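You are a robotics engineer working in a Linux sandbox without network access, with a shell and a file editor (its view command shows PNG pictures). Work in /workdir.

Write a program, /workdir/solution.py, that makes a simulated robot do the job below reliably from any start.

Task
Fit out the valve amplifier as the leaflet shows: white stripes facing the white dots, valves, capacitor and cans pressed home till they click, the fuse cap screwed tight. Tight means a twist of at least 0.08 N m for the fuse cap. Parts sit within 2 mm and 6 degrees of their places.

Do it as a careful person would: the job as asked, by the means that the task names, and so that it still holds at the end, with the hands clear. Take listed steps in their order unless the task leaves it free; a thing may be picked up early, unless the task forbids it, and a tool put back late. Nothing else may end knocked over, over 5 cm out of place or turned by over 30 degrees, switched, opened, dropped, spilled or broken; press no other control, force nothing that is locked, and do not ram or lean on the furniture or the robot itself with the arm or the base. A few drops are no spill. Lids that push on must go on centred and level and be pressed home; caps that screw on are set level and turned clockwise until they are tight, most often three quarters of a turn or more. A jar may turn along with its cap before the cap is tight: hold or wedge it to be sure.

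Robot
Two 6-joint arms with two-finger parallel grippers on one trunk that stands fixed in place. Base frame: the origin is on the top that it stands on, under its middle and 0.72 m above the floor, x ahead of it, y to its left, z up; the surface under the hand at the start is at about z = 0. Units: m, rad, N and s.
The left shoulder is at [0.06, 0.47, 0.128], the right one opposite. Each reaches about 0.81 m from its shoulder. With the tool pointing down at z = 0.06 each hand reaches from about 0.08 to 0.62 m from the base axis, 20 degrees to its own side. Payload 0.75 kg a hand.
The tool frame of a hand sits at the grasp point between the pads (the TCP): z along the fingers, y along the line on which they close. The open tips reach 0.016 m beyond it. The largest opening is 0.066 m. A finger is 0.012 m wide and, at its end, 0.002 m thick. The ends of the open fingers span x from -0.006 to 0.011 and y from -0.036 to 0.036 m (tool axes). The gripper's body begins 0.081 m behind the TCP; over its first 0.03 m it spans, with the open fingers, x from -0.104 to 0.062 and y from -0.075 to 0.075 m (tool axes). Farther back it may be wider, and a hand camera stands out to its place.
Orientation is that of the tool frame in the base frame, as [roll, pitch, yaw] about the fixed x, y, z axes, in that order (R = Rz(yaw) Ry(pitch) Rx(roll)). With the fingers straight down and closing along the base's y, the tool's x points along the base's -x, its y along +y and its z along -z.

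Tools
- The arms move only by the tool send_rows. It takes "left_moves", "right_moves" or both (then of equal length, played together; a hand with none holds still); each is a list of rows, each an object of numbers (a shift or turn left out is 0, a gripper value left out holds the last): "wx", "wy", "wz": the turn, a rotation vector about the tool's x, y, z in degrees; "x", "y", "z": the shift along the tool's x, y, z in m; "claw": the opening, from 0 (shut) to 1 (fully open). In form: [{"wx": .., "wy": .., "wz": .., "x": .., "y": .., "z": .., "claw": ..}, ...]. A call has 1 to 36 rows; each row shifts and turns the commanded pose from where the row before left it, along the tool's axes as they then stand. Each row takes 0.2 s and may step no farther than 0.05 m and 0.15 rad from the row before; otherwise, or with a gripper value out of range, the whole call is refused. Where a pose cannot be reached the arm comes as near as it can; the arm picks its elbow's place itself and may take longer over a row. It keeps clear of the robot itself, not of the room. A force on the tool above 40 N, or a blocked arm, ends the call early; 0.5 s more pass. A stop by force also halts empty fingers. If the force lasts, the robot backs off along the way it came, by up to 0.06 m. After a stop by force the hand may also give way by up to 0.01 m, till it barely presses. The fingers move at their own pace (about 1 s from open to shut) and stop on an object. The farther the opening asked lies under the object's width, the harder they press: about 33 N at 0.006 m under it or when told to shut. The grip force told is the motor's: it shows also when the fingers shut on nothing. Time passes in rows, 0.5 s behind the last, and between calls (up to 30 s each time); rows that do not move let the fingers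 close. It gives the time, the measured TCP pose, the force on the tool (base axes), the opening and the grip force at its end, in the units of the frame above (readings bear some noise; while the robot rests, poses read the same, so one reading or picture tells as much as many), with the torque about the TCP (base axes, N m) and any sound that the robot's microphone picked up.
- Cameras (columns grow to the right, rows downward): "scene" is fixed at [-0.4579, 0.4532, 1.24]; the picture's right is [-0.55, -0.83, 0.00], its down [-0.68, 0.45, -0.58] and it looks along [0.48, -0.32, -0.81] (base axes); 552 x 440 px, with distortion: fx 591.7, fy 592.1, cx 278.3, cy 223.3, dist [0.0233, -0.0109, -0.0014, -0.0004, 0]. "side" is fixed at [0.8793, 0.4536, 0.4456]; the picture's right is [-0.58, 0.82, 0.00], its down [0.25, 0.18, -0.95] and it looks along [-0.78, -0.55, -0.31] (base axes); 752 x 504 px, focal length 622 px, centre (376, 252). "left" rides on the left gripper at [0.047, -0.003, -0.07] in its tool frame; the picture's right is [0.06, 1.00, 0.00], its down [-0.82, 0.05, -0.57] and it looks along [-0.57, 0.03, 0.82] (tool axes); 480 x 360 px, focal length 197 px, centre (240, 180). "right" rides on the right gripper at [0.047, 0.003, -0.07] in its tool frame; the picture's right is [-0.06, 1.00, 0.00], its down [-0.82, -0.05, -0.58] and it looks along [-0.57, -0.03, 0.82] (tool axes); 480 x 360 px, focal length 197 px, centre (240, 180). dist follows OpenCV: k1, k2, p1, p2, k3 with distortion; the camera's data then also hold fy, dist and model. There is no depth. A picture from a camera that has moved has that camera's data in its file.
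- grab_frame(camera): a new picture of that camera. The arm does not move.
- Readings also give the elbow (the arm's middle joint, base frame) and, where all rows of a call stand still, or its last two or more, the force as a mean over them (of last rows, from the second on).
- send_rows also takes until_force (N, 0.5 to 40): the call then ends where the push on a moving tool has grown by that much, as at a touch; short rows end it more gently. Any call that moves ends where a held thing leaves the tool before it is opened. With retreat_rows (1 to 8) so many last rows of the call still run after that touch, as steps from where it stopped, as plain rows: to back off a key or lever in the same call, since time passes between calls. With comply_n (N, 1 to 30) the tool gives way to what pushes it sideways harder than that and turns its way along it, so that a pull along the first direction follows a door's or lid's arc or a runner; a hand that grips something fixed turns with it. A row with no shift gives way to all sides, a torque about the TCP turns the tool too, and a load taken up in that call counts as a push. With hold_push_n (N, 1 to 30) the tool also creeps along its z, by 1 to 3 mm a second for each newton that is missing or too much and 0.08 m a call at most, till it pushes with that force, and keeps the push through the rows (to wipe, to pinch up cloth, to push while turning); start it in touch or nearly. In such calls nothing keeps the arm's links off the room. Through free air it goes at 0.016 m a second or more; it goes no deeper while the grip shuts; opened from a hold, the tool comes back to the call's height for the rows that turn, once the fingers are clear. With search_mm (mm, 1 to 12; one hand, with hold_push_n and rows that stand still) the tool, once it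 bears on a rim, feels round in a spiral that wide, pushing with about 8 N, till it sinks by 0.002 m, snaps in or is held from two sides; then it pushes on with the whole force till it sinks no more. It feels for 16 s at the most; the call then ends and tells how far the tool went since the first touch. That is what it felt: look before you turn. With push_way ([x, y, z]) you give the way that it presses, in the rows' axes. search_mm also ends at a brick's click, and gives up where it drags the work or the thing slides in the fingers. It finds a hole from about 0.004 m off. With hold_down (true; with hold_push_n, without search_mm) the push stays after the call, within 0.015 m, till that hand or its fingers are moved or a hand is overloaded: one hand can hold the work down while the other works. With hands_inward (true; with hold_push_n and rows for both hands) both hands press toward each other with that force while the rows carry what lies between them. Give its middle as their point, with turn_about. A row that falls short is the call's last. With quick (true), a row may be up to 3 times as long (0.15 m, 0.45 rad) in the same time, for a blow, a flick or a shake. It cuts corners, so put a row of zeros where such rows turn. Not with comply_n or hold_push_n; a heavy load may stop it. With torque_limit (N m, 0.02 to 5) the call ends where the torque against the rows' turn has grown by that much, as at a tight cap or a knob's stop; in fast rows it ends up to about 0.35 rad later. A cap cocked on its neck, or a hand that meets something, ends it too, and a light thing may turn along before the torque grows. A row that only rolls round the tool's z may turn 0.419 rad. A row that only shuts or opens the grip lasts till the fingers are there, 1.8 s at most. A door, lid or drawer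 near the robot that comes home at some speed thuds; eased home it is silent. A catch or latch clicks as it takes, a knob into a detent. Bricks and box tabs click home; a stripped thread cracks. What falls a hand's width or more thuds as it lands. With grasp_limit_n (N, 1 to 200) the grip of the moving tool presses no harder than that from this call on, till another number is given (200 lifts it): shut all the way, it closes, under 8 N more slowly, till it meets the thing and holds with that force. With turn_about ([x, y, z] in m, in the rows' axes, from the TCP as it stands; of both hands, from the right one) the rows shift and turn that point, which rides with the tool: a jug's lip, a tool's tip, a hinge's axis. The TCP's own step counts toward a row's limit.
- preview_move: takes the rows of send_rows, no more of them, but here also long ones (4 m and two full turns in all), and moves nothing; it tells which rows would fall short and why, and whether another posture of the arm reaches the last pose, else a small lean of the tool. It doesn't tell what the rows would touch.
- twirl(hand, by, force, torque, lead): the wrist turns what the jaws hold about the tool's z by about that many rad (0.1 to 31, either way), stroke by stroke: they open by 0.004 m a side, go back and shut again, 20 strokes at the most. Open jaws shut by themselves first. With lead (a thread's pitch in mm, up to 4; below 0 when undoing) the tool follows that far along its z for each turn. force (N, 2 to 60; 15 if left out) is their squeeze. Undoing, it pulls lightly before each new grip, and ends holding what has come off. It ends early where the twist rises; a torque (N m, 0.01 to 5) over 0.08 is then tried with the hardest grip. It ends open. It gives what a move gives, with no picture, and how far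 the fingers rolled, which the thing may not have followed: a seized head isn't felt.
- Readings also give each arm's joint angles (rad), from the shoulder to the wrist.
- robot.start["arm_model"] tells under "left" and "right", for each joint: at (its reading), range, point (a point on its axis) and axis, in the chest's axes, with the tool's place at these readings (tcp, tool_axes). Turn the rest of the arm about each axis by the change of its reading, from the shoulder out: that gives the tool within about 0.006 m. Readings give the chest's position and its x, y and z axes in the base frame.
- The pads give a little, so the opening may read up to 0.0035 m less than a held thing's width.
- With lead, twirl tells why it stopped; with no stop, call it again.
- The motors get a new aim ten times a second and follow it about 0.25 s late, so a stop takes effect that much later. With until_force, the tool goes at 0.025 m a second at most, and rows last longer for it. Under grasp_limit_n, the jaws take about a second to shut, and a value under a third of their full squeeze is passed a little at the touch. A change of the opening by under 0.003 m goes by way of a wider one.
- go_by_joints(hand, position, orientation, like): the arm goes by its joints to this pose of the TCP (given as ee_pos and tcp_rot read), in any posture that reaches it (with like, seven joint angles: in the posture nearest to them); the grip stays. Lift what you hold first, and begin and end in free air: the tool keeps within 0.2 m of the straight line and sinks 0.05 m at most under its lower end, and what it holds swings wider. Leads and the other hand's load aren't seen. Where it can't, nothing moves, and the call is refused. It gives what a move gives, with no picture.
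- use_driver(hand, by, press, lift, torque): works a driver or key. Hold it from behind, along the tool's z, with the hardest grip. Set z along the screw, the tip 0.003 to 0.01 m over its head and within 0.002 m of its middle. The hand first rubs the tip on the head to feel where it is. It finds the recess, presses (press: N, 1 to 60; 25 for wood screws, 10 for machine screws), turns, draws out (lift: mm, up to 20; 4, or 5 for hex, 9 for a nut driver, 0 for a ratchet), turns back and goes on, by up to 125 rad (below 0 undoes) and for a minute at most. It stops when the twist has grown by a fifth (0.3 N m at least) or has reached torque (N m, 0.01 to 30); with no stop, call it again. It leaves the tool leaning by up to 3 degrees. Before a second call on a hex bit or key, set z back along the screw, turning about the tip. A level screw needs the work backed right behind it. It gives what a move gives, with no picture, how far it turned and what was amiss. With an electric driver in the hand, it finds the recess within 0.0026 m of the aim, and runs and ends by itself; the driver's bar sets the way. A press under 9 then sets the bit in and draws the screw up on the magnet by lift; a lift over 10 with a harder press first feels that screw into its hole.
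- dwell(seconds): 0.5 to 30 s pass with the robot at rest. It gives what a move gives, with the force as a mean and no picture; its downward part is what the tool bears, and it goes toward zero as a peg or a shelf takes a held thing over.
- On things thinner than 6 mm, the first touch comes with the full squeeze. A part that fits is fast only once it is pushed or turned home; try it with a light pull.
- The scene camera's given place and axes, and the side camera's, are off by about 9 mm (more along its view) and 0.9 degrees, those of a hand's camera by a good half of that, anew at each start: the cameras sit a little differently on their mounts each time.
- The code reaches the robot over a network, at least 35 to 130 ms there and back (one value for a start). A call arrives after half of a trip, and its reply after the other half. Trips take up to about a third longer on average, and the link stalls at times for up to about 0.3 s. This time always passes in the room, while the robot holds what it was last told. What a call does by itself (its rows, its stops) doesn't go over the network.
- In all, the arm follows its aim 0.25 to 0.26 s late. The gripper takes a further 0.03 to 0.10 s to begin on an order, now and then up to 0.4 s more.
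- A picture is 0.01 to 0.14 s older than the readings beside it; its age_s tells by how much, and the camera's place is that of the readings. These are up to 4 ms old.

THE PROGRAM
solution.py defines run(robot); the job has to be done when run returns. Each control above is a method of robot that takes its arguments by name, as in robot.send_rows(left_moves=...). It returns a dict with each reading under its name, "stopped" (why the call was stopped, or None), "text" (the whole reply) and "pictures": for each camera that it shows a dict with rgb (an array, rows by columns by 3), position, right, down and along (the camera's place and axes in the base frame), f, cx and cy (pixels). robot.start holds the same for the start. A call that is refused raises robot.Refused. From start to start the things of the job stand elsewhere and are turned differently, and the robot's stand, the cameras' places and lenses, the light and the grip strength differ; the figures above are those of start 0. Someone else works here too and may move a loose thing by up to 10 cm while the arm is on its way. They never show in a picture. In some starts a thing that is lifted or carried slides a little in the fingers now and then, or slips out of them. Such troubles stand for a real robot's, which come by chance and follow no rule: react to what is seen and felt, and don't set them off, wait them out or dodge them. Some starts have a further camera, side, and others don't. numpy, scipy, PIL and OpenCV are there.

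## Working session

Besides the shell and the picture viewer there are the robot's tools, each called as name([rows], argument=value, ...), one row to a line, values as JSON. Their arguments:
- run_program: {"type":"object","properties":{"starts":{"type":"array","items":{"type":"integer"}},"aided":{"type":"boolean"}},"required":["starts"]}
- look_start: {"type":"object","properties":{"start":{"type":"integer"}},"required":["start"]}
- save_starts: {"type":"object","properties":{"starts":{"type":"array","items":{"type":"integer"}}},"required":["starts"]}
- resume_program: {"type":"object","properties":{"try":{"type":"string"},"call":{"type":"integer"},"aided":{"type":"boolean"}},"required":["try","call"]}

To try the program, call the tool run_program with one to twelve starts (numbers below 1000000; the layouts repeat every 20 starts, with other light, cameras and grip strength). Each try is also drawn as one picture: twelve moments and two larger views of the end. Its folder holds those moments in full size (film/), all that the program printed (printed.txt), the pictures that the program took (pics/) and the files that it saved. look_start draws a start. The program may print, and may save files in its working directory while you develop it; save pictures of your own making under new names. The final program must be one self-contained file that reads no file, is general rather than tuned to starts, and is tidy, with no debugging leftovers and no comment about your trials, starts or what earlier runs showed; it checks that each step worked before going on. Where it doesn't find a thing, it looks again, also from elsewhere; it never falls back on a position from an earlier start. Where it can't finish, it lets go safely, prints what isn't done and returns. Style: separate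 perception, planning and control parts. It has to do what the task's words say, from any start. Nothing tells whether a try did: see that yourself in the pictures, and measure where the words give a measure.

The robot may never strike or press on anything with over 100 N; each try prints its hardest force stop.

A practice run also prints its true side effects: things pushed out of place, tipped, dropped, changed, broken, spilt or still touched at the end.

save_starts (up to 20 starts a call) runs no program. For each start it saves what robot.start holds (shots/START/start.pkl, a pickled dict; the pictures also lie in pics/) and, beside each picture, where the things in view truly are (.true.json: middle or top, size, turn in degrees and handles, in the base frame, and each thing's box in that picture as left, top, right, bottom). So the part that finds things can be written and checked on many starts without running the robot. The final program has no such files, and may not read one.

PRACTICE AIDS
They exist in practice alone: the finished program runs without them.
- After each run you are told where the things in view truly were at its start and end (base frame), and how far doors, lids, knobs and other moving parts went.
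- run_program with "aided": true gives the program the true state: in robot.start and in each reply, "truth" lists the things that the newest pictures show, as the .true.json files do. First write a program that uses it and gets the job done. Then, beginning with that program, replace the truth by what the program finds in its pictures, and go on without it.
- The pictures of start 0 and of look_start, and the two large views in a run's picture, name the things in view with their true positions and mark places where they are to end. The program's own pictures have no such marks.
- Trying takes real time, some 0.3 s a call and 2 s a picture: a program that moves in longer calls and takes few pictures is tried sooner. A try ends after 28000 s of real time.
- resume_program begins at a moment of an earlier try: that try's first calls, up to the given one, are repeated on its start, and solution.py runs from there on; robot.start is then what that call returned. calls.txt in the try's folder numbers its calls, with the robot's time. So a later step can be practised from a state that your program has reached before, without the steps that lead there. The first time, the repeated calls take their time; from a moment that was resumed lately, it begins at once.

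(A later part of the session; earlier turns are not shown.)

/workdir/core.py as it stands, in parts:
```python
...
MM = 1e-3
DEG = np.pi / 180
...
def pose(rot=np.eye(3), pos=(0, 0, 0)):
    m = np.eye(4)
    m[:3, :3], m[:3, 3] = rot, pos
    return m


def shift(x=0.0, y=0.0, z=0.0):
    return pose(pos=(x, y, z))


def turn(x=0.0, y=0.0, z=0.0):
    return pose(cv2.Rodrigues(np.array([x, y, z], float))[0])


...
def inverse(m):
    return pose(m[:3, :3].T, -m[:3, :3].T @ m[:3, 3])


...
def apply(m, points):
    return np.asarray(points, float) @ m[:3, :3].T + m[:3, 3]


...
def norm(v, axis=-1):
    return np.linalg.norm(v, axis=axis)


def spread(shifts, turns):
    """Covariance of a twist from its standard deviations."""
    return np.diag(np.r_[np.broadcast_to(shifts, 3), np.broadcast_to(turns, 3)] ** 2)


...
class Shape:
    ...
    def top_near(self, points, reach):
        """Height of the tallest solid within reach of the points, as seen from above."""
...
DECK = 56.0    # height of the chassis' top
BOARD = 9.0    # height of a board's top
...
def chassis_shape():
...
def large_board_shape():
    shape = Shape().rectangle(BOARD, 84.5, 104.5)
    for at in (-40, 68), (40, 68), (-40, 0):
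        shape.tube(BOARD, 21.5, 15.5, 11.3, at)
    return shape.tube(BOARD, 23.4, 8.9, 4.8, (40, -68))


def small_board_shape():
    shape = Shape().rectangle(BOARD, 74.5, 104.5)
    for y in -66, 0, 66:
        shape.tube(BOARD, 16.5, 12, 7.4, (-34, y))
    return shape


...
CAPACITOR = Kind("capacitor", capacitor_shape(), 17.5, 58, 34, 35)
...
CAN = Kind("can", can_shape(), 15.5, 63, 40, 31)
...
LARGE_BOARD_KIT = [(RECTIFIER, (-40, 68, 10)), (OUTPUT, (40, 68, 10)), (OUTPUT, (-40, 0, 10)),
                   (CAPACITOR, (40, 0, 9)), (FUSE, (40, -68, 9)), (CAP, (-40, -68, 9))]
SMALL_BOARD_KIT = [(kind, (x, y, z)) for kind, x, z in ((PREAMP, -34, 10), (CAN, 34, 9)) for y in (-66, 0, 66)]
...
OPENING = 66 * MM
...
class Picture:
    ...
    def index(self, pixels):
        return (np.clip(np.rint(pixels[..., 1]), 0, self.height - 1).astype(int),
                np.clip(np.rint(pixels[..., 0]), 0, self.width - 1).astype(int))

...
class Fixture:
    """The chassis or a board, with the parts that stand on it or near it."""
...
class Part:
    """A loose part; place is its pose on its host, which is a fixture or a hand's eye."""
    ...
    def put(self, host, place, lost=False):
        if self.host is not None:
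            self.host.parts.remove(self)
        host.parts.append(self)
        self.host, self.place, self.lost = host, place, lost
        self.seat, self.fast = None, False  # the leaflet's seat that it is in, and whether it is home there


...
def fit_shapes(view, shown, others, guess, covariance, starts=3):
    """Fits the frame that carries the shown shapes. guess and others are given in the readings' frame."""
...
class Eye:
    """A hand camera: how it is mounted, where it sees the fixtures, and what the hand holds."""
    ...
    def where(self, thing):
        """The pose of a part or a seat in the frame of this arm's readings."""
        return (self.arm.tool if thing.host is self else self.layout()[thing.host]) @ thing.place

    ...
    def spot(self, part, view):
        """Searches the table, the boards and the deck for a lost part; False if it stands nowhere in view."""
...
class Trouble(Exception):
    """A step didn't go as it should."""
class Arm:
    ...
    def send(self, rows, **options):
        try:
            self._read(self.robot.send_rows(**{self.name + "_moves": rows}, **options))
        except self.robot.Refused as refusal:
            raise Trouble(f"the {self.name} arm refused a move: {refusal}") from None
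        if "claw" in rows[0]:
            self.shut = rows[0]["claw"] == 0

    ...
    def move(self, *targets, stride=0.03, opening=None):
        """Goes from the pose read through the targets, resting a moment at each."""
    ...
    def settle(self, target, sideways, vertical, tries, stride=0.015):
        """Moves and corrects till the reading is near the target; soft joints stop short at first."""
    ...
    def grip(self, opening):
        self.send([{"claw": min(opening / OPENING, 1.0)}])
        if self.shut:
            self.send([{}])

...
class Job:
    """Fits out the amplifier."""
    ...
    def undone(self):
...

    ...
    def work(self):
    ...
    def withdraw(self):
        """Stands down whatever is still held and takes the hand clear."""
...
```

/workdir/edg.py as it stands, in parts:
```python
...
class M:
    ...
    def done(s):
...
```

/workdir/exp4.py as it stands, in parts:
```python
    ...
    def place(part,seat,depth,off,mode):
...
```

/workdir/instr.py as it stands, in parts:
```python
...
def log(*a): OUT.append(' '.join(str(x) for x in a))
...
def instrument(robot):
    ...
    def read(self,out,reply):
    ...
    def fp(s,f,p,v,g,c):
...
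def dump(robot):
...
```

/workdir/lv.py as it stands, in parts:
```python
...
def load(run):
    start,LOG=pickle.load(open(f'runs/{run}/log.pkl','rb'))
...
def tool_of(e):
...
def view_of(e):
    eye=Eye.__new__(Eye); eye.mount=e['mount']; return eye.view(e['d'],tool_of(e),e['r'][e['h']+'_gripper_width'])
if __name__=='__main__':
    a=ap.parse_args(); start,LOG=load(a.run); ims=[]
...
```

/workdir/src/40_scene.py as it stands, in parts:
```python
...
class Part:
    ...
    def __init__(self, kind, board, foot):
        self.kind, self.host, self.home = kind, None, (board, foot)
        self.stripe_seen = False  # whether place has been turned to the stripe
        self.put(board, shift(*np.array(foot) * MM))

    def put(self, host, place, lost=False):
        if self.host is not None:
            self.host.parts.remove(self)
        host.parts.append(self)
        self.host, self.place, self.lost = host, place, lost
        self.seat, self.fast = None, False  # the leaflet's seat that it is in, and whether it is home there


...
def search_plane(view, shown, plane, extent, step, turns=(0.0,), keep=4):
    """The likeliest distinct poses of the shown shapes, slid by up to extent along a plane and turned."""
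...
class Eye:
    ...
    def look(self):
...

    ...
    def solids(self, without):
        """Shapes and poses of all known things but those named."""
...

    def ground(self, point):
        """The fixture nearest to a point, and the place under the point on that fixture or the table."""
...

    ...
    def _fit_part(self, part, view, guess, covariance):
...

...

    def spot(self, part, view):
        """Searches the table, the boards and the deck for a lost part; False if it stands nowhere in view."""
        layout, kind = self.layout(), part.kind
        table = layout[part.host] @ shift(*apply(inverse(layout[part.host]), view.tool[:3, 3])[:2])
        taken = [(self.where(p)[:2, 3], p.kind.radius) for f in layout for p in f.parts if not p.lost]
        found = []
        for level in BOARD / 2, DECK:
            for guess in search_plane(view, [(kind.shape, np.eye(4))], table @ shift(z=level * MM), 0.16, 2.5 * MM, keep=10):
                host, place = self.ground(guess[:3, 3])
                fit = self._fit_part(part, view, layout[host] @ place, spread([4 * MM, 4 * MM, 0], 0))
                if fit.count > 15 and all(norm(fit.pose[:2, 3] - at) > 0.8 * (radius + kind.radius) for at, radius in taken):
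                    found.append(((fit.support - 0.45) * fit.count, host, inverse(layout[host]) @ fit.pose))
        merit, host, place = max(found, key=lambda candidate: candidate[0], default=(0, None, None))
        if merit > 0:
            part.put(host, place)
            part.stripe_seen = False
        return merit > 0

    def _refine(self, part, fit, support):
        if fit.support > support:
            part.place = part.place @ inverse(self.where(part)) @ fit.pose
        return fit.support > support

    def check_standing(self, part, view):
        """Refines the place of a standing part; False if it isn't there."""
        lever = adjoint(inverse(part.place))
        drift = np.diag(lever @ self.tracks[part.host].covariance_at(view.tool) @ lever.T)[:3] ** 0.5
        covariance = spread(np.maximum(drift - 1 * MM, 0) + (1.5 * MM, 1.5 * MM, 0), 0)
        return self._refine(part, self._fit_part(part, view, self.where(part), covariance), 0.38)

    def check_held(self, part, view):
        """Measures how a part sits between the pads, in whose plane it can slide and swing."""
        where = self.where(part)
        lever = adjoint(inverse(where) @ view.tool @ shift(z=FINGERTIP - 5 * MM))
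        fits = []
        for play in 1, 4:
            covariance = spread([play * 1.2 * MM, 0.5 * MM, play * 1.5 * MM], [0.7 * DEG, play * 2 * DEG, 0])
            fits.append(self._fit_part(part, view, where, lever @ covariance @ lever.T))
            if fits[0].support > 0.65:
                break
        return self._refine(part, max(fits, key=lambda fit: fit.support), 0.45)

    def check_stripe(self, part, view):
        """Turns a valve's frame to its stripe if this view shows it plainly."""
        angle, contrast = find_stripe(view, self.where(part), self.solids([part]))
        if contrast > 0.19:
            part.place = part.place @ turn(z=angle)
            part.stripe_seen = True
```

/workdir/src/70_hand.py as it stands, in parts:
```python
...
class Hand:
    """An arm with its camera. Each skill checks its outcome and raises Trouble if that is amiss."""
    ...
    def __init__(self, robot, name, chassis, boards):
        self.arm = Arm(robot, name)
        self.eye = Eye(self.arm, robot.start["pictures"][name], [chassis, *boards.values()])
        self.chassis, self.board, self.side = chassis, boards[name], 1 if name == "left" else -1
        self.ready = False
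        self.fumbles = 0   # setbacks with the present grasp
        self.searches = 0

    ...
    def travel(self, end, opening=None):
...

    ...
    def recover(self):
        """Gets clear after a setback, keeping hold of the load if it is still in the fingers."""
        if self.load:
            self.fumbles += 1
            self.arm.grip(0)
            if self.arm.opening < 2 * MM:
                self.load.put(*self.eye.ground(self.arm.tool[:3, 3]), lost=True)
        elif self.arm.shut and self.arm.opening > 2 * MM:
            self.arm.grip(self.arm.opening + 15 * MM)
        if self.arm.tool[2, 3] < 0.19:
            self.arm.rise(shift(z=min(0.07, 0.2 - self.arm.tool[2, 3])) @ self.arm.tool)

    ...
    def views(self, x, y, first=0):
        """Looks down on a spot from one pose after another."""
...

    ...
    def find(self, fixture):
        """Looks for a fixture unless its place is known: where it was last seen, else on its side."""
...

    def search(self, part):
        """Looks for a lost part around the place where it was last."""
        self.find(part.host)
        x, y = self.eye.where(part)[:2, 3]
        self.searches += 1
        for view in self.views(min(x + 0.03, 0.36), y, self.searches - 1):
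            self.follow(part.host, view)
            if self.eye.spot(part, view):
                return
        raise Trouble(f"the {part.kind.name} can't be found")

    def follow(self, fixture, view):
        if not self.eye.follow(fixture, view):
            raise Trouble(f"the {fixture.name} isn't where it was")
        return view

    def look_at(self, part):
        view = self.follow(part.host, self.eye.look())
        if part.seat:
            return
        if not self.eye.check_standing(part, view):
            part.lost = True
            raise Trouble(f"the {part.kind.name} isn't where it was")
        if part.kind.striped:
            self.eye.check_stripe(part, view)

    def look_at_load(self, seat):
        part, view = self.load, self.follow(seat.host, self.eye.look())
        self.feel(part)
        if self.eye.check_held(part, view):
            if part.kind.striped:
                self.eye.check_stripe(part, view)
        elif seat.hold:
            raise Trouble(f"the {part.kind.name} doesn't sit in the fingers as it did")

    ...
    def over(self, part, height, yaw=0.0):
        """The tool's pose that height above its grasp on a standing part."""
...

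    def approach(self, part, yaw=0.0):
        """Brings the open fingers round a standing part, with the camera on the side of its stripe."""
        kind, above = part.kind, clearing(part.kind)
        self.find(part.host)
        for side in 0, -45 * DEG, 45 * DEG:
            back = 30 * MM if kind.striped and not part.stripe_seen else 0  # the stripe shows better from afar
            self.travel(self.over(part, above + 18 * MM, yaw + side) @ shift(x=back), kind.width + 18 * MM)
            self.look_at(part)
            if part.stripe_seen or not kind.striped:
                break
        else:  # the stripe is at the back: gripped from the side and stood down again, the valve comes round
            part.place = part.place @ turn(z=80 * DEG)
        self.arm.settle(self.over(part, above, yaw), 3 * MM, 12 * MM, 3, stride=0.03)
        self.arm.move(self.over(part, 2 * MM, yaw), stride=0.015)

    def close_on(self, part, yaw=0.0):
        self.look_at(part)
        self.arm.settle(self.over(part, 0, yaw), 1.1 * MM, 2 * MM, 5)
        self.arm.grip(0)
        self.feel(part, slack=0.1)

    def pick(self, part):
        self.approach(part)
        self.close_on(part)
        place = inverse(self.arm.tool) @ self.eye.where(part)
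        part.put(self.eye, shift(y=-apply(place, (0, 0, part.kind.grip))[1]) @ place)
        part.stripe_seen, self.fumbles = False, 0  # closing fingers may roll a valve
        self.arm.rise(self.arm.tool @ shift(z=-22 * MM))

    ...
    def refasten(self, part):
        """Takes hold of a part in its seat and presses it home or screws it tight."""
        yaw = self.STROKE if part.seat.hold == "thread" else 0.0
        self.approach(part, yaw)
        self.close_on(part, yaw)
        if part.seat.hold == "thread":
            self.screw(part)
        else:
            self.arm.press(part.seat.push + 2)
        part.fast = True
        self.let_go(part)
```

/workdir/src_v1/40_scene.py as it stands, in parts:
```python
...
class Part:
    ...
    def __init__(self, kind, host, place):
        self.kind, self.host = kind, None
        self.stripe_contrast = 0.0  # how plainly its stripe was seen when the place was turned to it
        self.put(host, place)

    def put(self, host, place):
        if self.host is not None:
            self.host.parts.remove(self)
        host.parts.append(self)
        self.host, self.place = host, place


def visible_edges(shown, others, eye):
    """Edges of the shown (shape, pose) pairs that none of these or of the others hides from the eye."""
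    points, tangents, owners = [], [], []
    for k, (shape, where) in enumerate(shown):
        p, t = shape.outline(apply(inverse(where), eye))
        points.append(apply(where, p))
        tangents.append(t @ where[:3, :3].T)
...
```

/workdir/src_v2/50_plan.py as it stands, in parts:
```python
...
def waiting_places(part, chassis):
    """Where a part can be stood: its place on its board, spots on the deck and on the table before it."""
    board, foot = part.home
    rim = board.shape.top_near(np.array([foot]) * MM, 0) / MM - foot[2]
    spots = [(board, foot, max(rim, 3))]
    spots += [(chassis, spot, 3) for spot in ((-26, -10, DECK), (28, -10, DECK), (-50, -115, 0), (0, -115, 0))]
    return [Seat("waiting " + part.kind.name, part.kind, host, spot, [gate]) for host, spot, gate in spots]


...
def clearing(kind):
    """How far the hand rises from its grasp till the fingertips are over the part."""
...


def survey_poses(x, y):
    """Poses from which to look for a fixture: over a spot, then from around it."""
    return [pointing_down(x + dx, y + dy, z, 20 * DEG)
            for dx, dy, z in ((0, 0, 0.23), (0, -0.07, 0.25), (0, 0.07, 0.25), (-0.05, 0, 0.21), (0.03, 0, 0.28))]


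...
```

```bash
cd /workdir && grep -v "step\|  T \|foot >\|foot feed" runs/020_start7019/log.txt | cut -c1-110 | awk '/stands 0.[0-4]/{next} {print}' | tail -n +18 | head -90
```

```text
  [9] t71 large board 0.32/529 mm [ 0.   2.1 -0.3] deg [-0.3  1.   2.7]
== t71 left pick capacitor
INJECT board
  [10] t88 large board 0.10/463 mm [ 4.5 -2.7 -0.1] deg [ 0.1 -0.3  0.3]
TROUBLE t88 the large board isn't where it was
== t88 left recover None
== t93 left pick capacitor
  [11] t95 large board 0.72/672 mm [ 2.1 -1.3  1.2] deg [-0.4 -0.2  0.1]
  [11] t95 large board 0.31/545 mm [-2.3  2.6 -0.1] deg [-1.8 -3.5 -0. ]
  [11] t95 large board 0.25/705 mm [-1.2  2.8 -0.4] deg [-0.1 -1.4 -3.8]
  [11] t95 large board 0.26/660 mm [1.9 1.4 0.2] deg [-1.   0.2 -0.3]
  [12] t113 large board 0.75/476 mm [0.  2.8 0.9] deg [-0.1  0.6 -0. ]
      capacitor stands 0.78/138 mm [ 0.  0. -0.] deg [-0.  0. -0.]
  [13] t117 large board 0.75/359 mm [ 0.2 -0.  -0.2] deg [-0.1 -0.  -0.1]
      capacitor stands 0.85/138 mm [ 0. -0.  0.] deg [-0.  0.  0.]
INJECT slide capacitor
== t125 left carry capacitor
  [14] t128 chassis 0.79/428 mm [ 2.6 -0.1 -0.4] deg [-0.3  0.3  0. ]
      capacitor held 0.79/91 mm [-0.1  7.1  4.3] deg [7. 0. 0.]
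== t128 left insert capacitor
  [15] t132 chassis 0.76/325 mm [1.  0.4 0.9] deg [ 0.1 -0.5 -0. ]
      capacitor held 0.78/91 mm [-0.1 -0.2  0.5] deg [ 0.1  0.1 -0. ]
   ! t147 left  heard: snap F [-0.8, 0.4, 15.2] Tz 0.02 w 33.6 p [0.1913, 0.0719, 0.1063]
  [16] t147 chassis 0.73/263 mm [-0.1 -0.  -0. ] deg [-0.   0.  -0.1]
      capacitor held 0.87/80 mm [ 0.  -0.6  0.2] deg [-0.4  0.  -0. ]
      foot end t147 mm [ 0.4 -0.9 -0.1] deg [-0.5 -0.1 -0.2]
== t147 left let_go capacitor
== t156 right pick preamp valve
  [17] t159 small board 0.74/519 mm [ 8.7 -9.3 -1.4] deg [-0.8 -1.1 -1.8]
      preamp valve stands 0.64/57 mm [-0.1  0.2 -0. ] deg [ 0.  0. -0.]
  [18] t163 small board 0.74/434 mm [1.2 1.7 0.4] deg [ 0.3 -0.  -0.7]
      preamp valve stands 0.80/57 mm [0. 0. 0.] deg [-0. -0. -0.]
INJECT chassis
== t170 right carry left preamp valve
  [19] t173 chassis 0.10/498 mm [-5.6  6.6 -3.2] deg [ 0.3  0.4 -0.9]
TROUBLE t173 the chassis isn't where it was
== t173 right recover None
== t178 right carry left preamp valve
  [20] t180 chassis 0.78/1010 mm [1.3 1.  8. ] deg [-0.2  0.1 -1.7]
  [20] t180 chassis 0.29/642 mm [-3.4 -1.8 -7.1] deg [ 1.2  2.2 -1.7]
  [20] t180 chassis 0.26/650 mm [ -4.3   2.7 -19.6] deg [ 2.1 -0.6  0.7]
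  [20] t180 chassis 0.28/959 mm [ 4.5 -0.6  6.1] deg [-0.4  0.1 -0.4]
  [21] t198 chassis 0.74/467 mm [ 6.7 -4.5 -3.1] deg [-0.7 -1.2 -1.3]
      preamp valve held 0.88/23 mm [ 0.  -0.4  0. ] deg [-0.7  0.  -0. ]
== t198 right insert left preamp valve
  [22] t200 chassis 0.68/424 mm [-0.1 -0.   0. ] deg [ 0.  -0.1 -0.3]
      preamp valve held 0.84/24 mm [-0.  -0.5 -0.3] deg [-0.8  0.  -0. ]
   ! t210 right  heard: snap F [-4.2, -9.7, 4.8] Tz 0.06 w 19.6 p [0.1692, 0.0085, 0.1076]
  [23] t210 chassis 0.66/364 mm [ 0.1 -0.   0.4] deg [ 0.  -0.  -0.3]
      preamp valve held 0.91/24 mm [-0.  -0.3 -0.1] deg [-0.3 -0.  -0. ]
      foot end t210 mm [-0.  -0.8 -0.1] deg [-0.3 -0.1  0.7]
== t210 right let_go preamp valve
== t215 right pick can
INJECT can
  [24] t219 small board 0.59/375 mm [0.2 2.7 2. ] deg [0.5 0.8 2.4]
TROUBLE t219 the can isn't where it was
== t219 right recover None
== t223 right search can
  [25] t225 small board 0.78/431 mm [-10.1   9.1   6.1] deg [1.4 1.4 1.4]
      can stands 0.80/91 mm [ 1.8 -1.8  0. ] deg [0. 0. 0.]
      can stands 0.86/38 mm [ 1.8 -3.3 -0. ] deg [ 0. -0.  0.]
      can stands 0.72/43 mm [ 1.8 -4.9 -0. ] deg [-0.  0.  0.]
      can stands 0.88/6 mm [-1.4 -1.2 -0. ] deg [ 0. -0.  0.]
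      can stands 0.79/91 mm [ 11.8 -11.7  -0. ] deg [0. 0. 0.]
      can stands 0.79/91 mm [-10.6   8.2   0. ] deg [-0. -0.  0.]
      can stands 0.87/48 mm [-10.6  21.4   0. ] deg [-0. -0.  0.]
      can stands 0.79/91 mm [11.8 28.1  0. ] deg [-0.  0.  0.]
      can stands 0.85/30 mm [31.2  2.4 -0. ] deg [0. 0. 0.]
== t225 right pick can
  [26] t238 small board 0.82/509 mm [ 2.2 -4.8 -3.2] deg [-0.8 -0.5 -1.4]
      can stands 0.73/90 mm [-0.1  0.   0. ] deg [-0.  0.  0.]
  [27] t243 small board 0.75/456 mm [2.3 2.  0.2] deg [ 0.3 -0.3 -0.9]
      can stands 0.59/91 mm [-0. -0. -0.] deg [ 0. -0.  0.]
INJECT slide can
== t249 right carry left can
  [28] t253 chassis 0.70/708 mm [ 7.2 -3.2 -2.8] deg [-1.  -1.7  0.8]
      can held 0.68/74 mm [0.1 7.7 3.5] deg [ 6.1 -0.1 -0. ]
== t253 right insert left can
  [29] t256 chassis 0.72/449 mm [-0.9  0.3  1.9] deg [0.1 0.1 0.1]
      can held 0.81/74 mm [-0.   0.3  0.3] deg [ 0.5 -0.  -0. ]
  [30] t264 chassis 0.75/355 mm [-0.3  0.   0. ] deg [ 0.   0.  -0.5]
      can held 0.73/73 mm [ 0.  -0.  -0.2] deg [-0.1  0.   0. ]
   ! t275 right  heard: snap F [1.6, 3.0, 7.0] Tz 0.04 w 29.8 p [0.1686, 0.0081, 0.1171]
  [31] t275 chassis 0.70/358 mm [-0.1  0.  -0.1] deg [ 0.  -0.  -0.3]
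      can held 0.78/73 mm [-0.1  0.5 -0.1] deg [0.4 0.1 0. ]
      foot end t275 mm [-0.4  0.4 -0.1] deg [0.4 0.3 0.2]
== t275 right let_go can
== t280 right recover None
```

```bash
cd /workdir && cat > sp.py <<'E'
import sys,glob,collections,time
from lv import *
class FakeArm: pass
def world(e):
    ch=Fixture("chassis",chassis_shape(),DECK); b={"large board":Fixture("large board",large_board_shape(),BOARD,LARGE_BOARD_KIT),"small board":Fixture("small board",small_board_shape(),BOARD,SMALL_BOARD_KIT)}
    eye=Eye.__new__(Eye); eye.arm=FakeArm(); eye.arm.tool=tool_of(e); eye.fixtures=[ch,*b.values()]; eye.tracks={}; eye.parts=[]; eye.mount=e['mount']
    return eye,ch,b
if __name__=='__main__':
  R=collections.defaultdict(list)
  for f in sorted(glob.glob('runs/019*/log.pkl'))[:int(sys.argv[1])]:
    start,LOG=load(f.split('/')[1]); cpose={}
    for k,e in enumerate(LOG[:14]):
        if e.get('F')=='chassis': cpose[e['h']]=e['track']
        if e['tag'] is None and e.get('F','chassis')!='chassis':
            eye,ch,b=world(e); B=b[e['F']]; B.pose=e['track']; ch.pose=cpose[e['h']]; v=view_of(e)
            kinds=set()
            for p in list(B.parts):
                if p.kind in kinds: continue
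                kinds.add(p.kind); true=p.place.copy(); p.lost=True; t=time.time()
                ok=eye.spot(p,v); err=norm((eye.where(p)-B.pose@true)[:2,3])*1e3 if ok else -1
                p.put(B,true)
                ghost=Part(p.kind,B,(0,0,9)); ghost.lost=True; fp=eye.spot(ghost,v); ghost.host.parts.remove(ghost)
                R[p.kind.name].append((round(err),int(fp)))
  for n,r in R.items(): print(n,'err',[a for a,b in r],'false',sum(b for a,b in r))
E
time python3 sp.py 10
```

```text
Still running in the background as job /tmp/bash_jobs.1000/34b49a513b49 (pid 5040).
```

```bash
cat /tmp/bash_jobs.1000/34b49a513b49/stdout /tmp/bash_jobs.1000/34b49a513b49/stderr
```

```text
preamp valve err [1, 9, 0, 0, 0, 0, 0, 0, 0, 0] false 10
can err [0, 0, 0, 0, 0, 0, 0, 0, 0, 0] false 8
rectifier err [0, 0, 1, 1, 0, 1, 1, 2, 0, 2] false 5
output valve err [-1, -1, 2, 1, 0, 0, 1, 2, 0, 2] false 4
capacitor err [0, 0, 1, 2, 1, 1, 2, 1, 0, 1] false 6
fuse err [141, 172, 0, 6, 94, 7, 6, 128, 148, 1] false 10
fuse cap err [0, 0, 0, 0, 0, 0, 0, 0, 0, 0] false 7

real	12m31.909s
user	17m2.675s
sys	0m1.537s
```

```bash
cd /workdir && cat > sp2.py <<'E'
from sp import *
import os
os.environ['OMP_NUM_THREADS']='1'
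R=[]
part=int(sys.argv[1])
for f in sorted(glob.glob('runs/019*/log.pkl'))[part::2]:
    start,LOG=load(f.split('/')[1]); cpose={}
    for k,e in enumerate(LOG[:14]):
        if e.get('F')=='chassis': cpose[e['h']]=e['track']
        if e['tag'] is None and e.get('F','chassis')!='chassis':
            eye,ch,b=world(e); B=b[e['F']]; B.pose=e['track']; ch.pose=cpose[e['h']]; v=view_of(e)
            kinds=set(); fp=eye._fit_part
            for p in list(B.parts):
                if p.kind in kinds: continue
                kinds.add(p.kind); true=p.place.copy(); p.lost=True; C=[]
                def rec(*a):
                    f=fp(*a); taken=[(eye.where(q)[:2,3],q.kind.radius) for q in B.parts if not q.lost]
                    if all(norm(f.pose[:2,3]-at)>0.8*(r+p.kind.radius) for at,r in taken): C.append((norm((f.pose-B.pose@true)[:2,3])*1e3,f.support,f.count,*(apply(inverse(B.pose),f.pose[:3,3])*1e3)))
                    return f
                eye._fit_part=rec; eye.spot(p,v); p.put(B,true); R.append((f.split('/')[1],k,p.kind.name,np.array(C)))
pickle.dump(R,open(f'sp{part}.pkl','wb'))
E
export OMP_NUM_THREADS=1 OPENBLAS_NUM_THREADS=1; (python3 sp2.py 0 & python3 sp2.py 1; wait); cat > sp3.py <<'E'
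import pickle,numpy as np,collections
R=pickle.load(open('sp0.pkl','rb'))+pickle.load(open('sp1.pkl','rb'))
for kind in sorted(set(r[2] for r in R)):
    T=[];F=[]
    for run,k,n,C in R:
        if n!=kind: continue
        m=(C[:,1]-.45)*C[:,2]
        for sel,L in (C[:,0]<4,T),(C[:,0]>12,F):
            if sel.any(): c=C[sel][m[sel].argmax()]; L.append('%.2f/%d'%(c[1],c[2]))
            else: L.append('-')
    print(kind,'\n  T',' '.join(T),'\n  F',' '.join(F))
E
python3 sp3.py
```

```text
can 
  T 0.94/93 0.89/92 0.94/92 0.87/92 0.82/63 0.76/93 0.88/92 0.89/93 0.75/92 0.86/92 
  F 0.51/48 0.56/50 0.56/48 0.52/48 0.48/93 0.42/48 0.54/44 0.56/41 0.37/93 0.48/48
capacitor 
  T 0.65/148 0.52/138 0.59/144 0.67/132 0.69/144 0.61/147 0.59/133 0.57/142 0.60/135 0.65/130 
  F 0.00/0 0.75/6 0.53/49 0.74/23 0.46/149 0.40/72 0.59/38 0.41/150 0.64/56 0.57/45
fuse 
  T - 0.71/28 0.59/29 0.71/29 0.59/24 0.52/27 - - 0.68/28 0.66/29 
  F 0.73/24 0.95/12 0.64/40 0.96/5 0.67/38 0.68/40 0.91/15 0.57/40 0.73/40 0.75/15
fuse cap 
  T 0.84/53 0.86/53 0.84/52 0.86/53 0.90/53 0.78/53 0.85/52 0.84/52 0.84/52 0.86/53 
  F 0.36/51 0.51/6 0.85/16 0.71/20 0.69/33 0.85/14 0.46/35 0.57/42 0.55/44 0.00/0
output valve 
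  T - 0.48/89 0.64/68 0.66/85 0.53/86 - 0.59/83 0.76/25 0.59/84 0.58/81 
  F 0.23/15 0.55/7 0.58/43 0.71/35 0.99/14 0.35/40 0.00/0 0.33/44 0.48/72 0.50/58
preamp valve 
  T 0.80/58 0.70/58 0.72/58 0.74/57 0.81/39 0.62/58 0.72/58 0.75/57 0.67/57 0.75/58 
  F 0.61/58 0.60/58 0.63/58 0.61/58 0.65/58 0.58/57 0.63/58 0.61/58 0.52/58 0.65/58
rectifier 
  T 0.71/109 0.67/98 0.67/107 0.79/95 0.69/104 0.64/107 0.69/101 0.69/106 0.70/94 0.72/91 
  F 0.00/0 0.54/9 0.50/89 0.64/41 0.62/31 0.35/40 0.00/0 0.48/103 0.48/72 0.78/5
```

```bash
cd /workdir && cat > sp4.py <<'E'
from sp import *
rng=np.random.default_rng(0); T=collections.defaultdict(list); F=collections.defaultdict(list); H=collections.defaultdict(list)
for f in sorted(glob.glob('runs/019*/log.pkl')):
    start,LOG=load(f.split('/')[1])
    for k,e in enumerate(LOG):
        if e.get('held'): H[e['kind']].append(e['psupport'])
        if e['tag']=='pick' and e.get('kind') and not e['held']:
            T[e['kind']].append(e['psupport'])
            if LOG[k-1]['tag']=='pick' or len(F[e['kind']])>90: continue
            v=view_of(e); parts=[(KINDS[n],e['track']@pl) for n,pl in e['parts']]; K=KINDS[e['kind']]
            for _ in range(12):
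                g=e['part']@shift(*rng.uniform(-.05,.05,2))
                if all(norm((g-w)[:2,3])>0.8*(K.radius+k2.radius) for k2,w in parts):
                    ft=fit_shapes(v,[(K.shape,np.eye(4))],[(SHAPES[e['F']],e['track'])]+[(k2.shape,w) for k2,w in parts],g,spread([3*MM,3*MM,0],0))
                    if ft.count>20: F[e['kind']].append(ft.support)
for n in T: print('%-13s true'%n,np.percentile(T[n],[0,5,25,50]).round(2),'false',len(F[n]),np.percentile(F[n],[50,90,97,100]).round(2),'held',np.percentile(H[n],[0,5,25,50]).round(2))
E
python3 sp4.py
```

```text
rectifier     true [0.57 0.58 0.66 0.71] false 97 [0.16 0.31 0.43 0.6 ] held [0.59 0.65 0.72 0.75]
output valve  true [0.55 0.58 0.66 0.7 ] false 94 [0.19 0.35 0.43 0.56] held [0.61 0.67 0.74 0.77]
capacitor     true [0.65 0.69 0.77 0.8 ] false 92 [0.14 0.24 0.25 0.26] held [0.68 0.75 0.81 0.84]
fuse          true [0.66 0.72 0.75 0.77] false 81 [0.23 0.59 0.72 0.74] held [0.62 0.64 0.73 0.8 ]
fuse cap      true [0.7  0.7  0.74 0.77] false 91 [0.21 0.35 0.38 0.6 ] held [0.75 0.82 0.9  0.93]
preamp valve  true [0.64 0.68 0.74 0.78] false 94 [0.18 0.54 0.81 0.82] held [0.66 0.74 0.84 0.9 ]
can           true [0.68 0.7  0.74 0.77] false 98 [0.12 0.23 0.3  0.33] held [0.67 0.75 0.79 0.82]
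```

```bash
cd /workdir && grep -h -A4 "let_go fuse$" runs/019*/log.txt | grep "fuse stands" | cut -c1-30 | tr '\n' ' '; python3 - <<'E'
p='src/40_scene.py'; s=open(p).read()
a=s.index('    def spot('); b=s.index('    def _refine(')
s=s[:a]+'''    def spot(self, part, view):
        """Fixtures and places on them or on the table where a lost part may stand, the likeliest first."""
        layout, kind = self.layout(), part.kind
        table = layout[part.host] @ shift(*apply(inverse(layout[part.host]), view.tool[:3, 3])[:2])
        taken = [(self.where(p)[:2, 3], p.kind.radius) for f in layout for p in f.parts if not p.lost]
        found = []
        for level in BOARD / 2, DECK:
            plane = table @ shift(z=level * MM)
            for guess in search_plane(view, [(kind.shape, np.eye(4))], plane, 0.16, 2.5 * MM, keep=10):
                host, place = self.ground(guess[:3, 3])
                fit = self._fit_part(part, view, layout[host] @ place, spread([4 * MM, 4 * MM, 0], 0))
                free = all(norm(fit.pose[:2, 3] - at) > 0.8 * (radius + kind.radius) for at, radius in taken)
                if free and fit.count > 15 and fit.support > 0.45:
                    found.append(((fit.support - 0.45) * fit.count, host, inverse(layout[host]) @ fit.pose))
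        return [(host, place) for _, host, place in sorted(found, key=lambda entry: -entry[0])]

'''+s[b:]
s=s.replace('''    def check_standing(self, part, view):
        """Refines the place of a standing part; False if it isn't there."""''','''    def check_standing(self, part, view, support=0.42):
        """Refines the place of a standing part; False if less than that share of its edges shows there."""''')
s=s.replace("covariance), 0.38)","covariance), support)")
a=s.index('        fits = []\n        for play in 1, 4:'); b=s.index('    def check_stripe(')
s=s[:a]+'''
        def fit_with(play):
            covariance = spread([play * 1.2 * MM, 0.5 * MM, play * 1.5 * MM], [0.7 * DEG, play * 2 * DEG, 0])
            return self._fit_part(part, view, where, lever @ covariance @ lever.T)

        fit = fit_with(1)
        if fit.support < 0.65 and (slid := fit_with(4)).support > fit.support + 0.2:
            fit = slid
        return self._refine(part, fit, 0.45)

'''+s[b:]
open(p,'w').write(s)

p='src/50_plan.py'; s=open(p).read()
s=s.replace('''def survey_poses(x, y):''','''def free_yaw(eye, part):
    """The least turn of the grasp that keeps the open fingers off the things round a standing part."""
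    where, kind = eye.where(part), part.kind
    for yaw in np.array([0, -35, 35, -70, 70]) * DEG:
        fingers = apply(where @ turn(z=yaw), [(side * (kind.width / 2 + 13 * MM), 0, 0) for side in (1, -1)])
        tops = [other[2, 3] + top for shape, other in eye.solids([part])
                if (top := shape.top_near(apply(inverse(other), fingers), 12 * MM))]
        if max(tops, default=0) < where[2, 3] + kind.grip:
            return yaw
    return 0.0


def survey_poses(x, y):''')
open(p,'w').write(s)

p='src/70_hand.py'; s=open(p).read()
a=s.index('    def search('); b=s.index('    def follow(')
s=s[:a]+'''    def search(self, part):
        """Looks for a lost part round the place where it was last, and closely at each likely spot."""
        self.find(part.host)
        last, (x, y) = (part.host, part.place), self.eye.where(part)[:2, 3]
        self.searches += 1
        tried = []
        for view in self.views(min(x + 0.03, 0.36), y, self.searches - 1):
            for host, place in self.eye.spot(part, self.follow(last[0], view))[:3]:
                if all(host is not other or norm(place[:2, 3] - at) > 8 * MM for other, at in tried):
                    tried.append((host, place[:2, 3]))
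                    part.put(host, place)
                    self.find(host)
                    self.travel(self.over(part, clearing(part.kind) + 25 * MM))
                    if self.eye.check_standing(part, self.follow(host, self.eye.look()), 0.5):
                        return
                    part.put(*last, lost=True)
        raise Trouble(f"the {part.kind.name} can't be found")

'''+s[b:]
a=s.index('    def look_at(self'); b=s.index('    def look_at_load(')
s=s[:a]+'''    def look_at(self, part):
        view = self.follow(part.host, self.eye.look())
        if not part.seat and not self.eye.check_standing(part, view):
            part.lost, part.stripe_seen = True, False
            raise Trouble(f"the {part.kind.name} isn't where it was")
        return view

'''+s[b:]
a=s.index('    def approach('); b=s.index('    def close_on(')
s=s[:a]+'''    def hover(self, part, yaw=0.0, back=0.0):
        """Goes over a standing part with open fingers and looks at it."""
        self.find(part.host)
        self.travel(self.over(part, clearing(part.kind) + 18 * MM, yaw) @ shift(x=back), part.kind.width + 18 * MM)
        return self.look_at(part)

    def face_stripe(self, valve):
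        """Turns a valve's frame to its stripe, looking from the sides as well if need be."""
        for side in 0, -45 * DEG, 45 * DEG:
            self.eye.check_stripe(valve, self.hover(valve, side, back=0 if valve.stripe_seen else 30 * MM))
            if valve.stripe_seen:
                return
        valve.place = valve.place @ turn(z=80 * DEG)  # the stripe is at the back: a side grasp brings it round

    def descend(self, part, yaw=0.0):
        self.arm.settle(self.over(part, clearing(part.kind), yaw), 3 * MM, 12 * MM, 3, stride=0.03)
        self.arm.move(self.over(part, 2 * MM, yaw), stride=0.015)

'''+s[b:]
s=s.replace('''        self.approach(part)
        self.close_on(part)
''','''        if part.kind.striped:
            self.face_stripe(part)
        else:
            self.hover(part)
        part.place = part.place @ turn(z=free_yaw(self.eye, part))
        part.stripe_seen = False  # to be read again in the hand, as closing fingers may roll a valve
        self.descend(part)
        self.close_on(part)
''')
s=s.replace('''        part.stripe_seen, self.fumbles = False, 0  # closing fingers may roll a valve
''','''        self.fumbles = 0
''')
s=s.replace('''        self.approach(part, yaw)
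''','''        self.hover(part, yaw)
        self.descend(part, yaw)
''')
open(p,'w').write(s)
E
./build.sh instr.py tail.py; python3 --version; sed -n '/def pick/,/def let_go/p' src/70_hand.py
```

```text
      fuse stands 0.76/23 mm [       fuse stands 0.70/24 mm [       fuse stands 0.57/25 mm [       fuse stands 0.73/25 mm [       fuse stands 0.68/25 mm [       fuse stands 0.82/24 mm [       fuse stands 0.75/24 mm [       fuse stands 0.77/25 mm [       fuse stands 0.77/26 mm [       fuse stands 0.76/24 mm [ Python 3.13.15
    def pick(self, part):
        if part.kind.striped:
            self.face_stripe(part)
        else:
            self.hover(part)
        part.place = part.place @ turn(z=free_yaw(self.eye, part))
        part.stripe_seen = False  # to be read again in the hand, as closing fingers may roll a valve
        self.descend(part)
        self.close_on(part)
        place = inverse(self.arm.tool) @ self.eye.where(part)
        part.put(self.eye, shift(y=-apply(place, (0, 0, part.kind.grip))[1]) @ place)
        self.fumbles = 0
        self.arm.rise(self.arm.tool @ shift(z=-22 * MM))

    def let_go(self, part):
```

```bash
cd /workdir && python3 - <<'E'
p='src/40_scene.py'; s=open(p).read()
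s=s.replace('''        self.kind, self.host, self.home = kind, None, (board, foot)
        self.stripe_seen = False  # whether place has been turned to the stripe
        self.put(board, shift(*np.array(foot) * MM))

    def put(self, host, place, lost=False):
        if self.host is not None:
            self.host.parts.remove(self)
        host.parts.append(self)
        self.host, self.place, self.lost = host, place, lost
        self.seat, self.fast = None, False  # the leaflet's seat that it is in, and whether it is home there
''','''        self.kind, self.host = kind, None
        self.board, self.home = board, shift(*np.array(foot) * MM)
        self.stripe_seen = False  # whether place has been turned to the stripe
        self.put(board, self.home)

    def put(self, host, place):
        if self.host is not None:
            self.host.parts.remove(self)
        host.parts.append(self)
        self.host, self.place, self.lost = host, place, False
        self.seat, self.fast = None, False  # the leaflet's seat that it is in, and whether it is home there

    def lose(self, host, place):
        """Marks it as missing, to be looked for round that place."""
        self.put(host, place)
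        self.lost, self.stripe_seen = True, False
''')
open(p,'w').write(s)
p='src/50_plan.py'; s=open(p).read()
s=s.replace('''    board, foot = part.home
    rim = board.shape.top_near(np.array([foot]) * MM, 0) / MM - foot[2]
    spots = [(board, foot, max(rim, 3))]
''','''    foot = part.home[:3, 3] / MM
    rim = part.board.shape.top_near(np.array([foot]) * MM, 0) / MM - foot[2]
    spots = [(part.board, foot, max(rim, 3))]
''')
open(p,'w').write(s)
p='src/70_hand.py'; s=open(p).read()
s=s.replace("self.load.put(*self.eye.ground(self.arm.tool[:3, 3]), lost=True)","self.load.lose(*self.eye.ground(self.arm.tool[:3, 3]))")
s=s.replace('''                    part.put(*last, lost=True)
''','''                    part.lose(*last)
        part.lose(*((self.chassis, shift(z=DECK * MM)) if part.host is part.board else (part.board, part.home)))
''')
s=s.replace("            part.lost, part.stripe_seen = True, False\n","            part.lose(part.host, part.place)\n")
s=s.replace('''"""Looks for a lost part round the place where it was last, and closely at each likely spot."""''','''"""Looks for a lost part from above, then closely at each likely spot; next time it looks elsewhere."""''')
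open(p,'w').write(s)
E
cat > inj2.py <<'E'
plain_run=run
def run(robot):
    instrument(robot)
    try:
        job=Job(robot); job.PATIENCE=3
        seats={s.label:s for s in job.seats}; done=set()
        def once(k):
            if k in done: return False
            done.add(k); log('INJECT',k); return True
        ca=Hand.carry
        def carry(s,seat):
            if once(seat.kind.name):
                if seat.kind in(CAPACITOR,CAN): s.arm.move(shift(-0.004,0.005,0.02)@s.arm.tool)
                s.arm.send([{'claw':(seat.kind.width+10*MM)/OPENING}]); s.arm.move(shift(z=0.06)@s.arm.tool); s.arm.grip(0)
                raise Trouble('slipped')
            return ca(s,seat)
        Hand.carry=carry
        for n in 'rectifier','capacitor','fuse','fuse cap','left preamp valve','left can':
            job.seats=[seats[n]]; job.work(); print(n,'undone' if job.undone() else 'ok')
            if job.active.load: job.withdraw()
        job.withdraw()
    finally:
        robot.grab_frame(camera='scene'); dump(robot)
E
./build.sh instr.py inj2.py; python3 -c "import solution"
```

```text
(no output)
```

run_program(starts=[9001], aided=true)

```text
start 9001: the program ran to its end; ended at 607 s after 361 calls; force stops 0; side effects: none; picture: runs/021_start9001/film.png
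truly, at the start (base frame, m): amplifier chassis middle [0.193, 0.006, 0.058], turned -81.0 degrees; ceramic fuse middle [0.186, 0.253, 0.025], turned -93.0 degrees; rectifier valve middle [0.325, 0.326, 0.059], turned -53.0 degrees; output valve middle [0.321, 0.246, 0.056], turned -148.0 degrees; output valve middle [0.258, 0.33, 0.056], turned -68.0 degrees; smoothing capacitor middle [0.254, 0.25, 0.038], turned -93.0 degrees; fuse cap middle [0.19, 0.333, 0.022], turned -93.0 degrees; preamp valve middle [0.196, -0.24, 0.037], turned -93.0 degrees; preamp valve middle [0.262, -0.244, 0.037], turned -93.0 degrees; preamp valve middle [0.328, -0.247, 0.037], turned -93.0 degrees; screening can middle [0.192, -0.308, 0.041], turned -93.0 degrees; screening can middle [0.258, -0.312, 0.041], turned -93.0 degrees; screening can middle [0.324, -0.315, 0.041], turned -93.0 degrees; large valve board middle [0.256, 0.29, 0.012], turned -93.0 degrees; small valve board middle [0.26, -0.278, 0.009], turned -93.0 degrees; amplifier leaflet middle [0.499, -0.418, 0.133], turned -85.0 degrees
truly, at the end (base frame, m): amplifier chassis middle [0.193, 0.006, 0.058], turned -81.0 degrees; ceramic fuse middle [0.181, 0.26, 0.032], turned -120.0 degrees; rectifier valve middle [0.224, 0.068, 0.106], turned -81.0 degrees; output valve middle [0.32, 0.247, 0.056], turned -148.0 degrees; output valve middle [0.257, 0.331, 0.056], turned -68.0 degrees; smoothing capacitor middle [0.146, 0.063, 0.085], turned -82.0 degrees; fuse cap middle [0.137, 0.125, 0.08], turned -77.0 degrees; preamp valve middle [0.202, -0.214, 0.024], turned 47.0 degrees; preamp valve middle [0.262, -0.244, 0.037], turned -93.0 degrees; preamp valve middle [0.328, -0.248, 0.037], turned -93.0 degrees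; screening can middle [0.156, 0.0, 0.088], turned -81.0 degrees; screening can middle [0.258, -0.312, 0.041], turned -93.0 degrees; screening can middle [0.324, -0.315, 0.041], turned -93.0 degrees; small valve board middle [0.26, -0.278, 0.009], turned -93.0 degrees; large valve board middle [0.255, 0.291, 0.012], turned -93.0 degrees; amplifier leaflet middle [0.601, -0.415, 0.133], turned -93.0 degrees
Setback: slipped.
rectifier ok
Setback: slipped.
capacitor ok
Setback: slipped.
Setback: the fuse isn't in the fingers.
Setback: the fuse isn't in the fingers.
fuse undone
Setback: slipped.
fuse cap ok
Setback: slipped.
Setback: the preamp valve isn't where it was.
Setback: the preamp valve isn't where it was.
left preamp valve undone
Setback: slipped.
left can ok
```

```bash
cd /workdir && grep "^==\|INJECT\|TROUBLE\|  T \|heard" runs/021_start9001/log.txt | cut -c1-120 | head -90
```

```text
== t63 left pick rectifier
INJECT rectifier
TROUBLE t93 slipped
== t93 left recover None
== t97 left search rectifier
== t112 left pick rectifier
== t129 left carry rectifier
        T rectifier valve [0.15, 0.059, 0.186] yaw -81.0 tilt 1 (344 mm)
== t136 left insert rectifier
        T rectifier valve [0.224, 0.067, 0.127] yaw -81.0 tilt 1 (95 mm)
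   ! t146 left  heard: snap F [-1.0, 1.8, 7.5] Tz -0.04 w 37.1 p [0.2282, 0.0678, 0.1285]
        T rectifier valve [0.224, 0.068, 0.106] yaw -81.0 tilt 0 (21 mm)
== t146 left let_go rectifier
== t151 left pick capacitor
INJECT capacitor
TROUBLE t169 slipped
== t169 left recover None
== t172 left search capacitor
        T smoothing capacitor [0.248, 0.259, 0.038] yaw -93.0 tilt 0 (11 mm)
== t185 left pick capacitor
== t199 left carry capacitor
        T smoothing capacitor [0.149, 0.065, 0.174] yaw -82.0 tilt 0 (257 mm)
== t202 left insert capacitor
        T smoothing capacitor [0.146, 0.063, 0.104] yaw -82.0 tilt 0 (70 mm)
   ! t219 left  heard: snap F [-1.6, 5.8, 13.3] Tz 0.02 w 33.8 p [0.15, 0.0633, 0.1035]
        T smoothing capacitor [0.146, 0.063, 0.085] yaw -82.0 tilt 1 (19 mm)
== t219 left let_go capacitor
== t224 left pick fuse
INJECT fuse
TROUBLE t241 slipped
== t241 left recover None
== t245 left search fuse
        T ceramic fuse [0.181, 0.26, 0.032] yaw -118.0 tilt 29 (11 mm)
== t257 left pick fuse
TROUBLE t270 the fuse isn't in the fingers
== t270 left recover None
== t272 left pick fuse
TROUBLE t282 the fuse isn't in the fingers
== t282 left pick fuse cap
INJECT fuse cap
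TROUBLE t298 slipped
== t298 left recover None
== t302 left search fuse cap
        T fuse cap [0.188, 0.335, 0.022] yaw -93.0 tilt 0 (3 mm)
== t314 left pick fuse cap
== t327 left carry fuse cap
        T fuse cap [0.139, 0.127, 0.138] yaw -82.0 tilt 0 (243 mm)
== t330 left insert fuse cap
        T fuse cap [0.136, 0.124, 0.113] yaw -81.0 tilt 1 (25 mm)
        T fuse cap [0.137, 0.124, 0.097] yaw -82.0 tilt 0 (16 mm)
        T fuse cap [0.137, 0.125, 0.083] yaw -82.0 tilt 0 (14 mm)
== t352 left screw fuse cap
        T fuse cap [0.137, 0.125, 0.083] yaw -156.0 tilt 0 (0 mm)
        T fuse cap [0.137, 0.125, 0.083] yaw 55.0 tilt 0 (0 mm)
        T fuse cap [0.137, 0.125, 0.082] yaw -92.0 tilt 0 (1 mm)
        T fuse cap [0.137, 0.125, 0.082] yaw 119.0 tilt 0 (0 mm)
        T fuse cap [0.137, 0.125, 0.081] yaw -31.0 tilt 0 (1 mm)
        T fuse cap [0.137, 0.125, 0.081] yaw 180.0 tilt 0 (0 mm)
        T fuse cap [0.137, 0.125, 0.081] yaw 32.0 tilt 0 (0 mm)
   ! t442 left stopped in row 12 (left hand): the torque grew by the amount asked heard: None F [-0.8, 1.3, 2.2] Tz -0.1
        T fuse cap [0.137, 0.125, 0.08] yaw -79.0 tilt 0 (1 mm)
   ! t450 left stopped in row 3 (left hand): the torque grew by the amount asked heard: None F [-0.5, -2.3, 2.6] Tz -0.1
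== t450 left let_go fuse cap
== t456 right pick preamp valve
INJECT preamp valve
TROUBLE t473 slipped
== t473 right recover None
== t477 right search preamp valve
        T preamp valve [0.202, -0.214, 0.024] yaw 47.0 tilt 105 (30 mm)
        T amplifier leaflet [0.506, -0.419, 0.133] yaw -87.0 tilt 0 (7 mm)
== t492 right pick preamp valve
        T amplifier leaflet [0.517, -0.415, 0.133] yaw -89.0 tilt 0 (12 mm)
TROUBLE t496 the preamp valve isn't where it was
== t496 right recover None
== t499 right search preamp valve
        T amplifier leaflet [0.607, -0.418, 0.143] yaw -89.0 tilt 11 (91 mm)
== t513 right pick preamp valve
        T amplifier leaflet [0.628, -0.415, 0.14] yaw -93.0 tilt 11 (21 mm)
TROUBLE t516 the preamp valve isn't where it was
== t516 right pick can
        T amplifier leaflet [0.601, -0.415, 0.133] yaw -93.0 tilt 0 (28 mm)
INJECT can
TROUBLE t536 slipped
== t536 right recover None
== t539 right search can
        T screening can [0.188, -0.305, 0.041] yaw -93.0 tilt 0 (5 mm)
== t553 right pick can
== t566 right carry left can
        T screening can [0.16, 0.003, 0.168] yaw -82.0 tilt 1 (334 mm)
== t569 right insert left can
```

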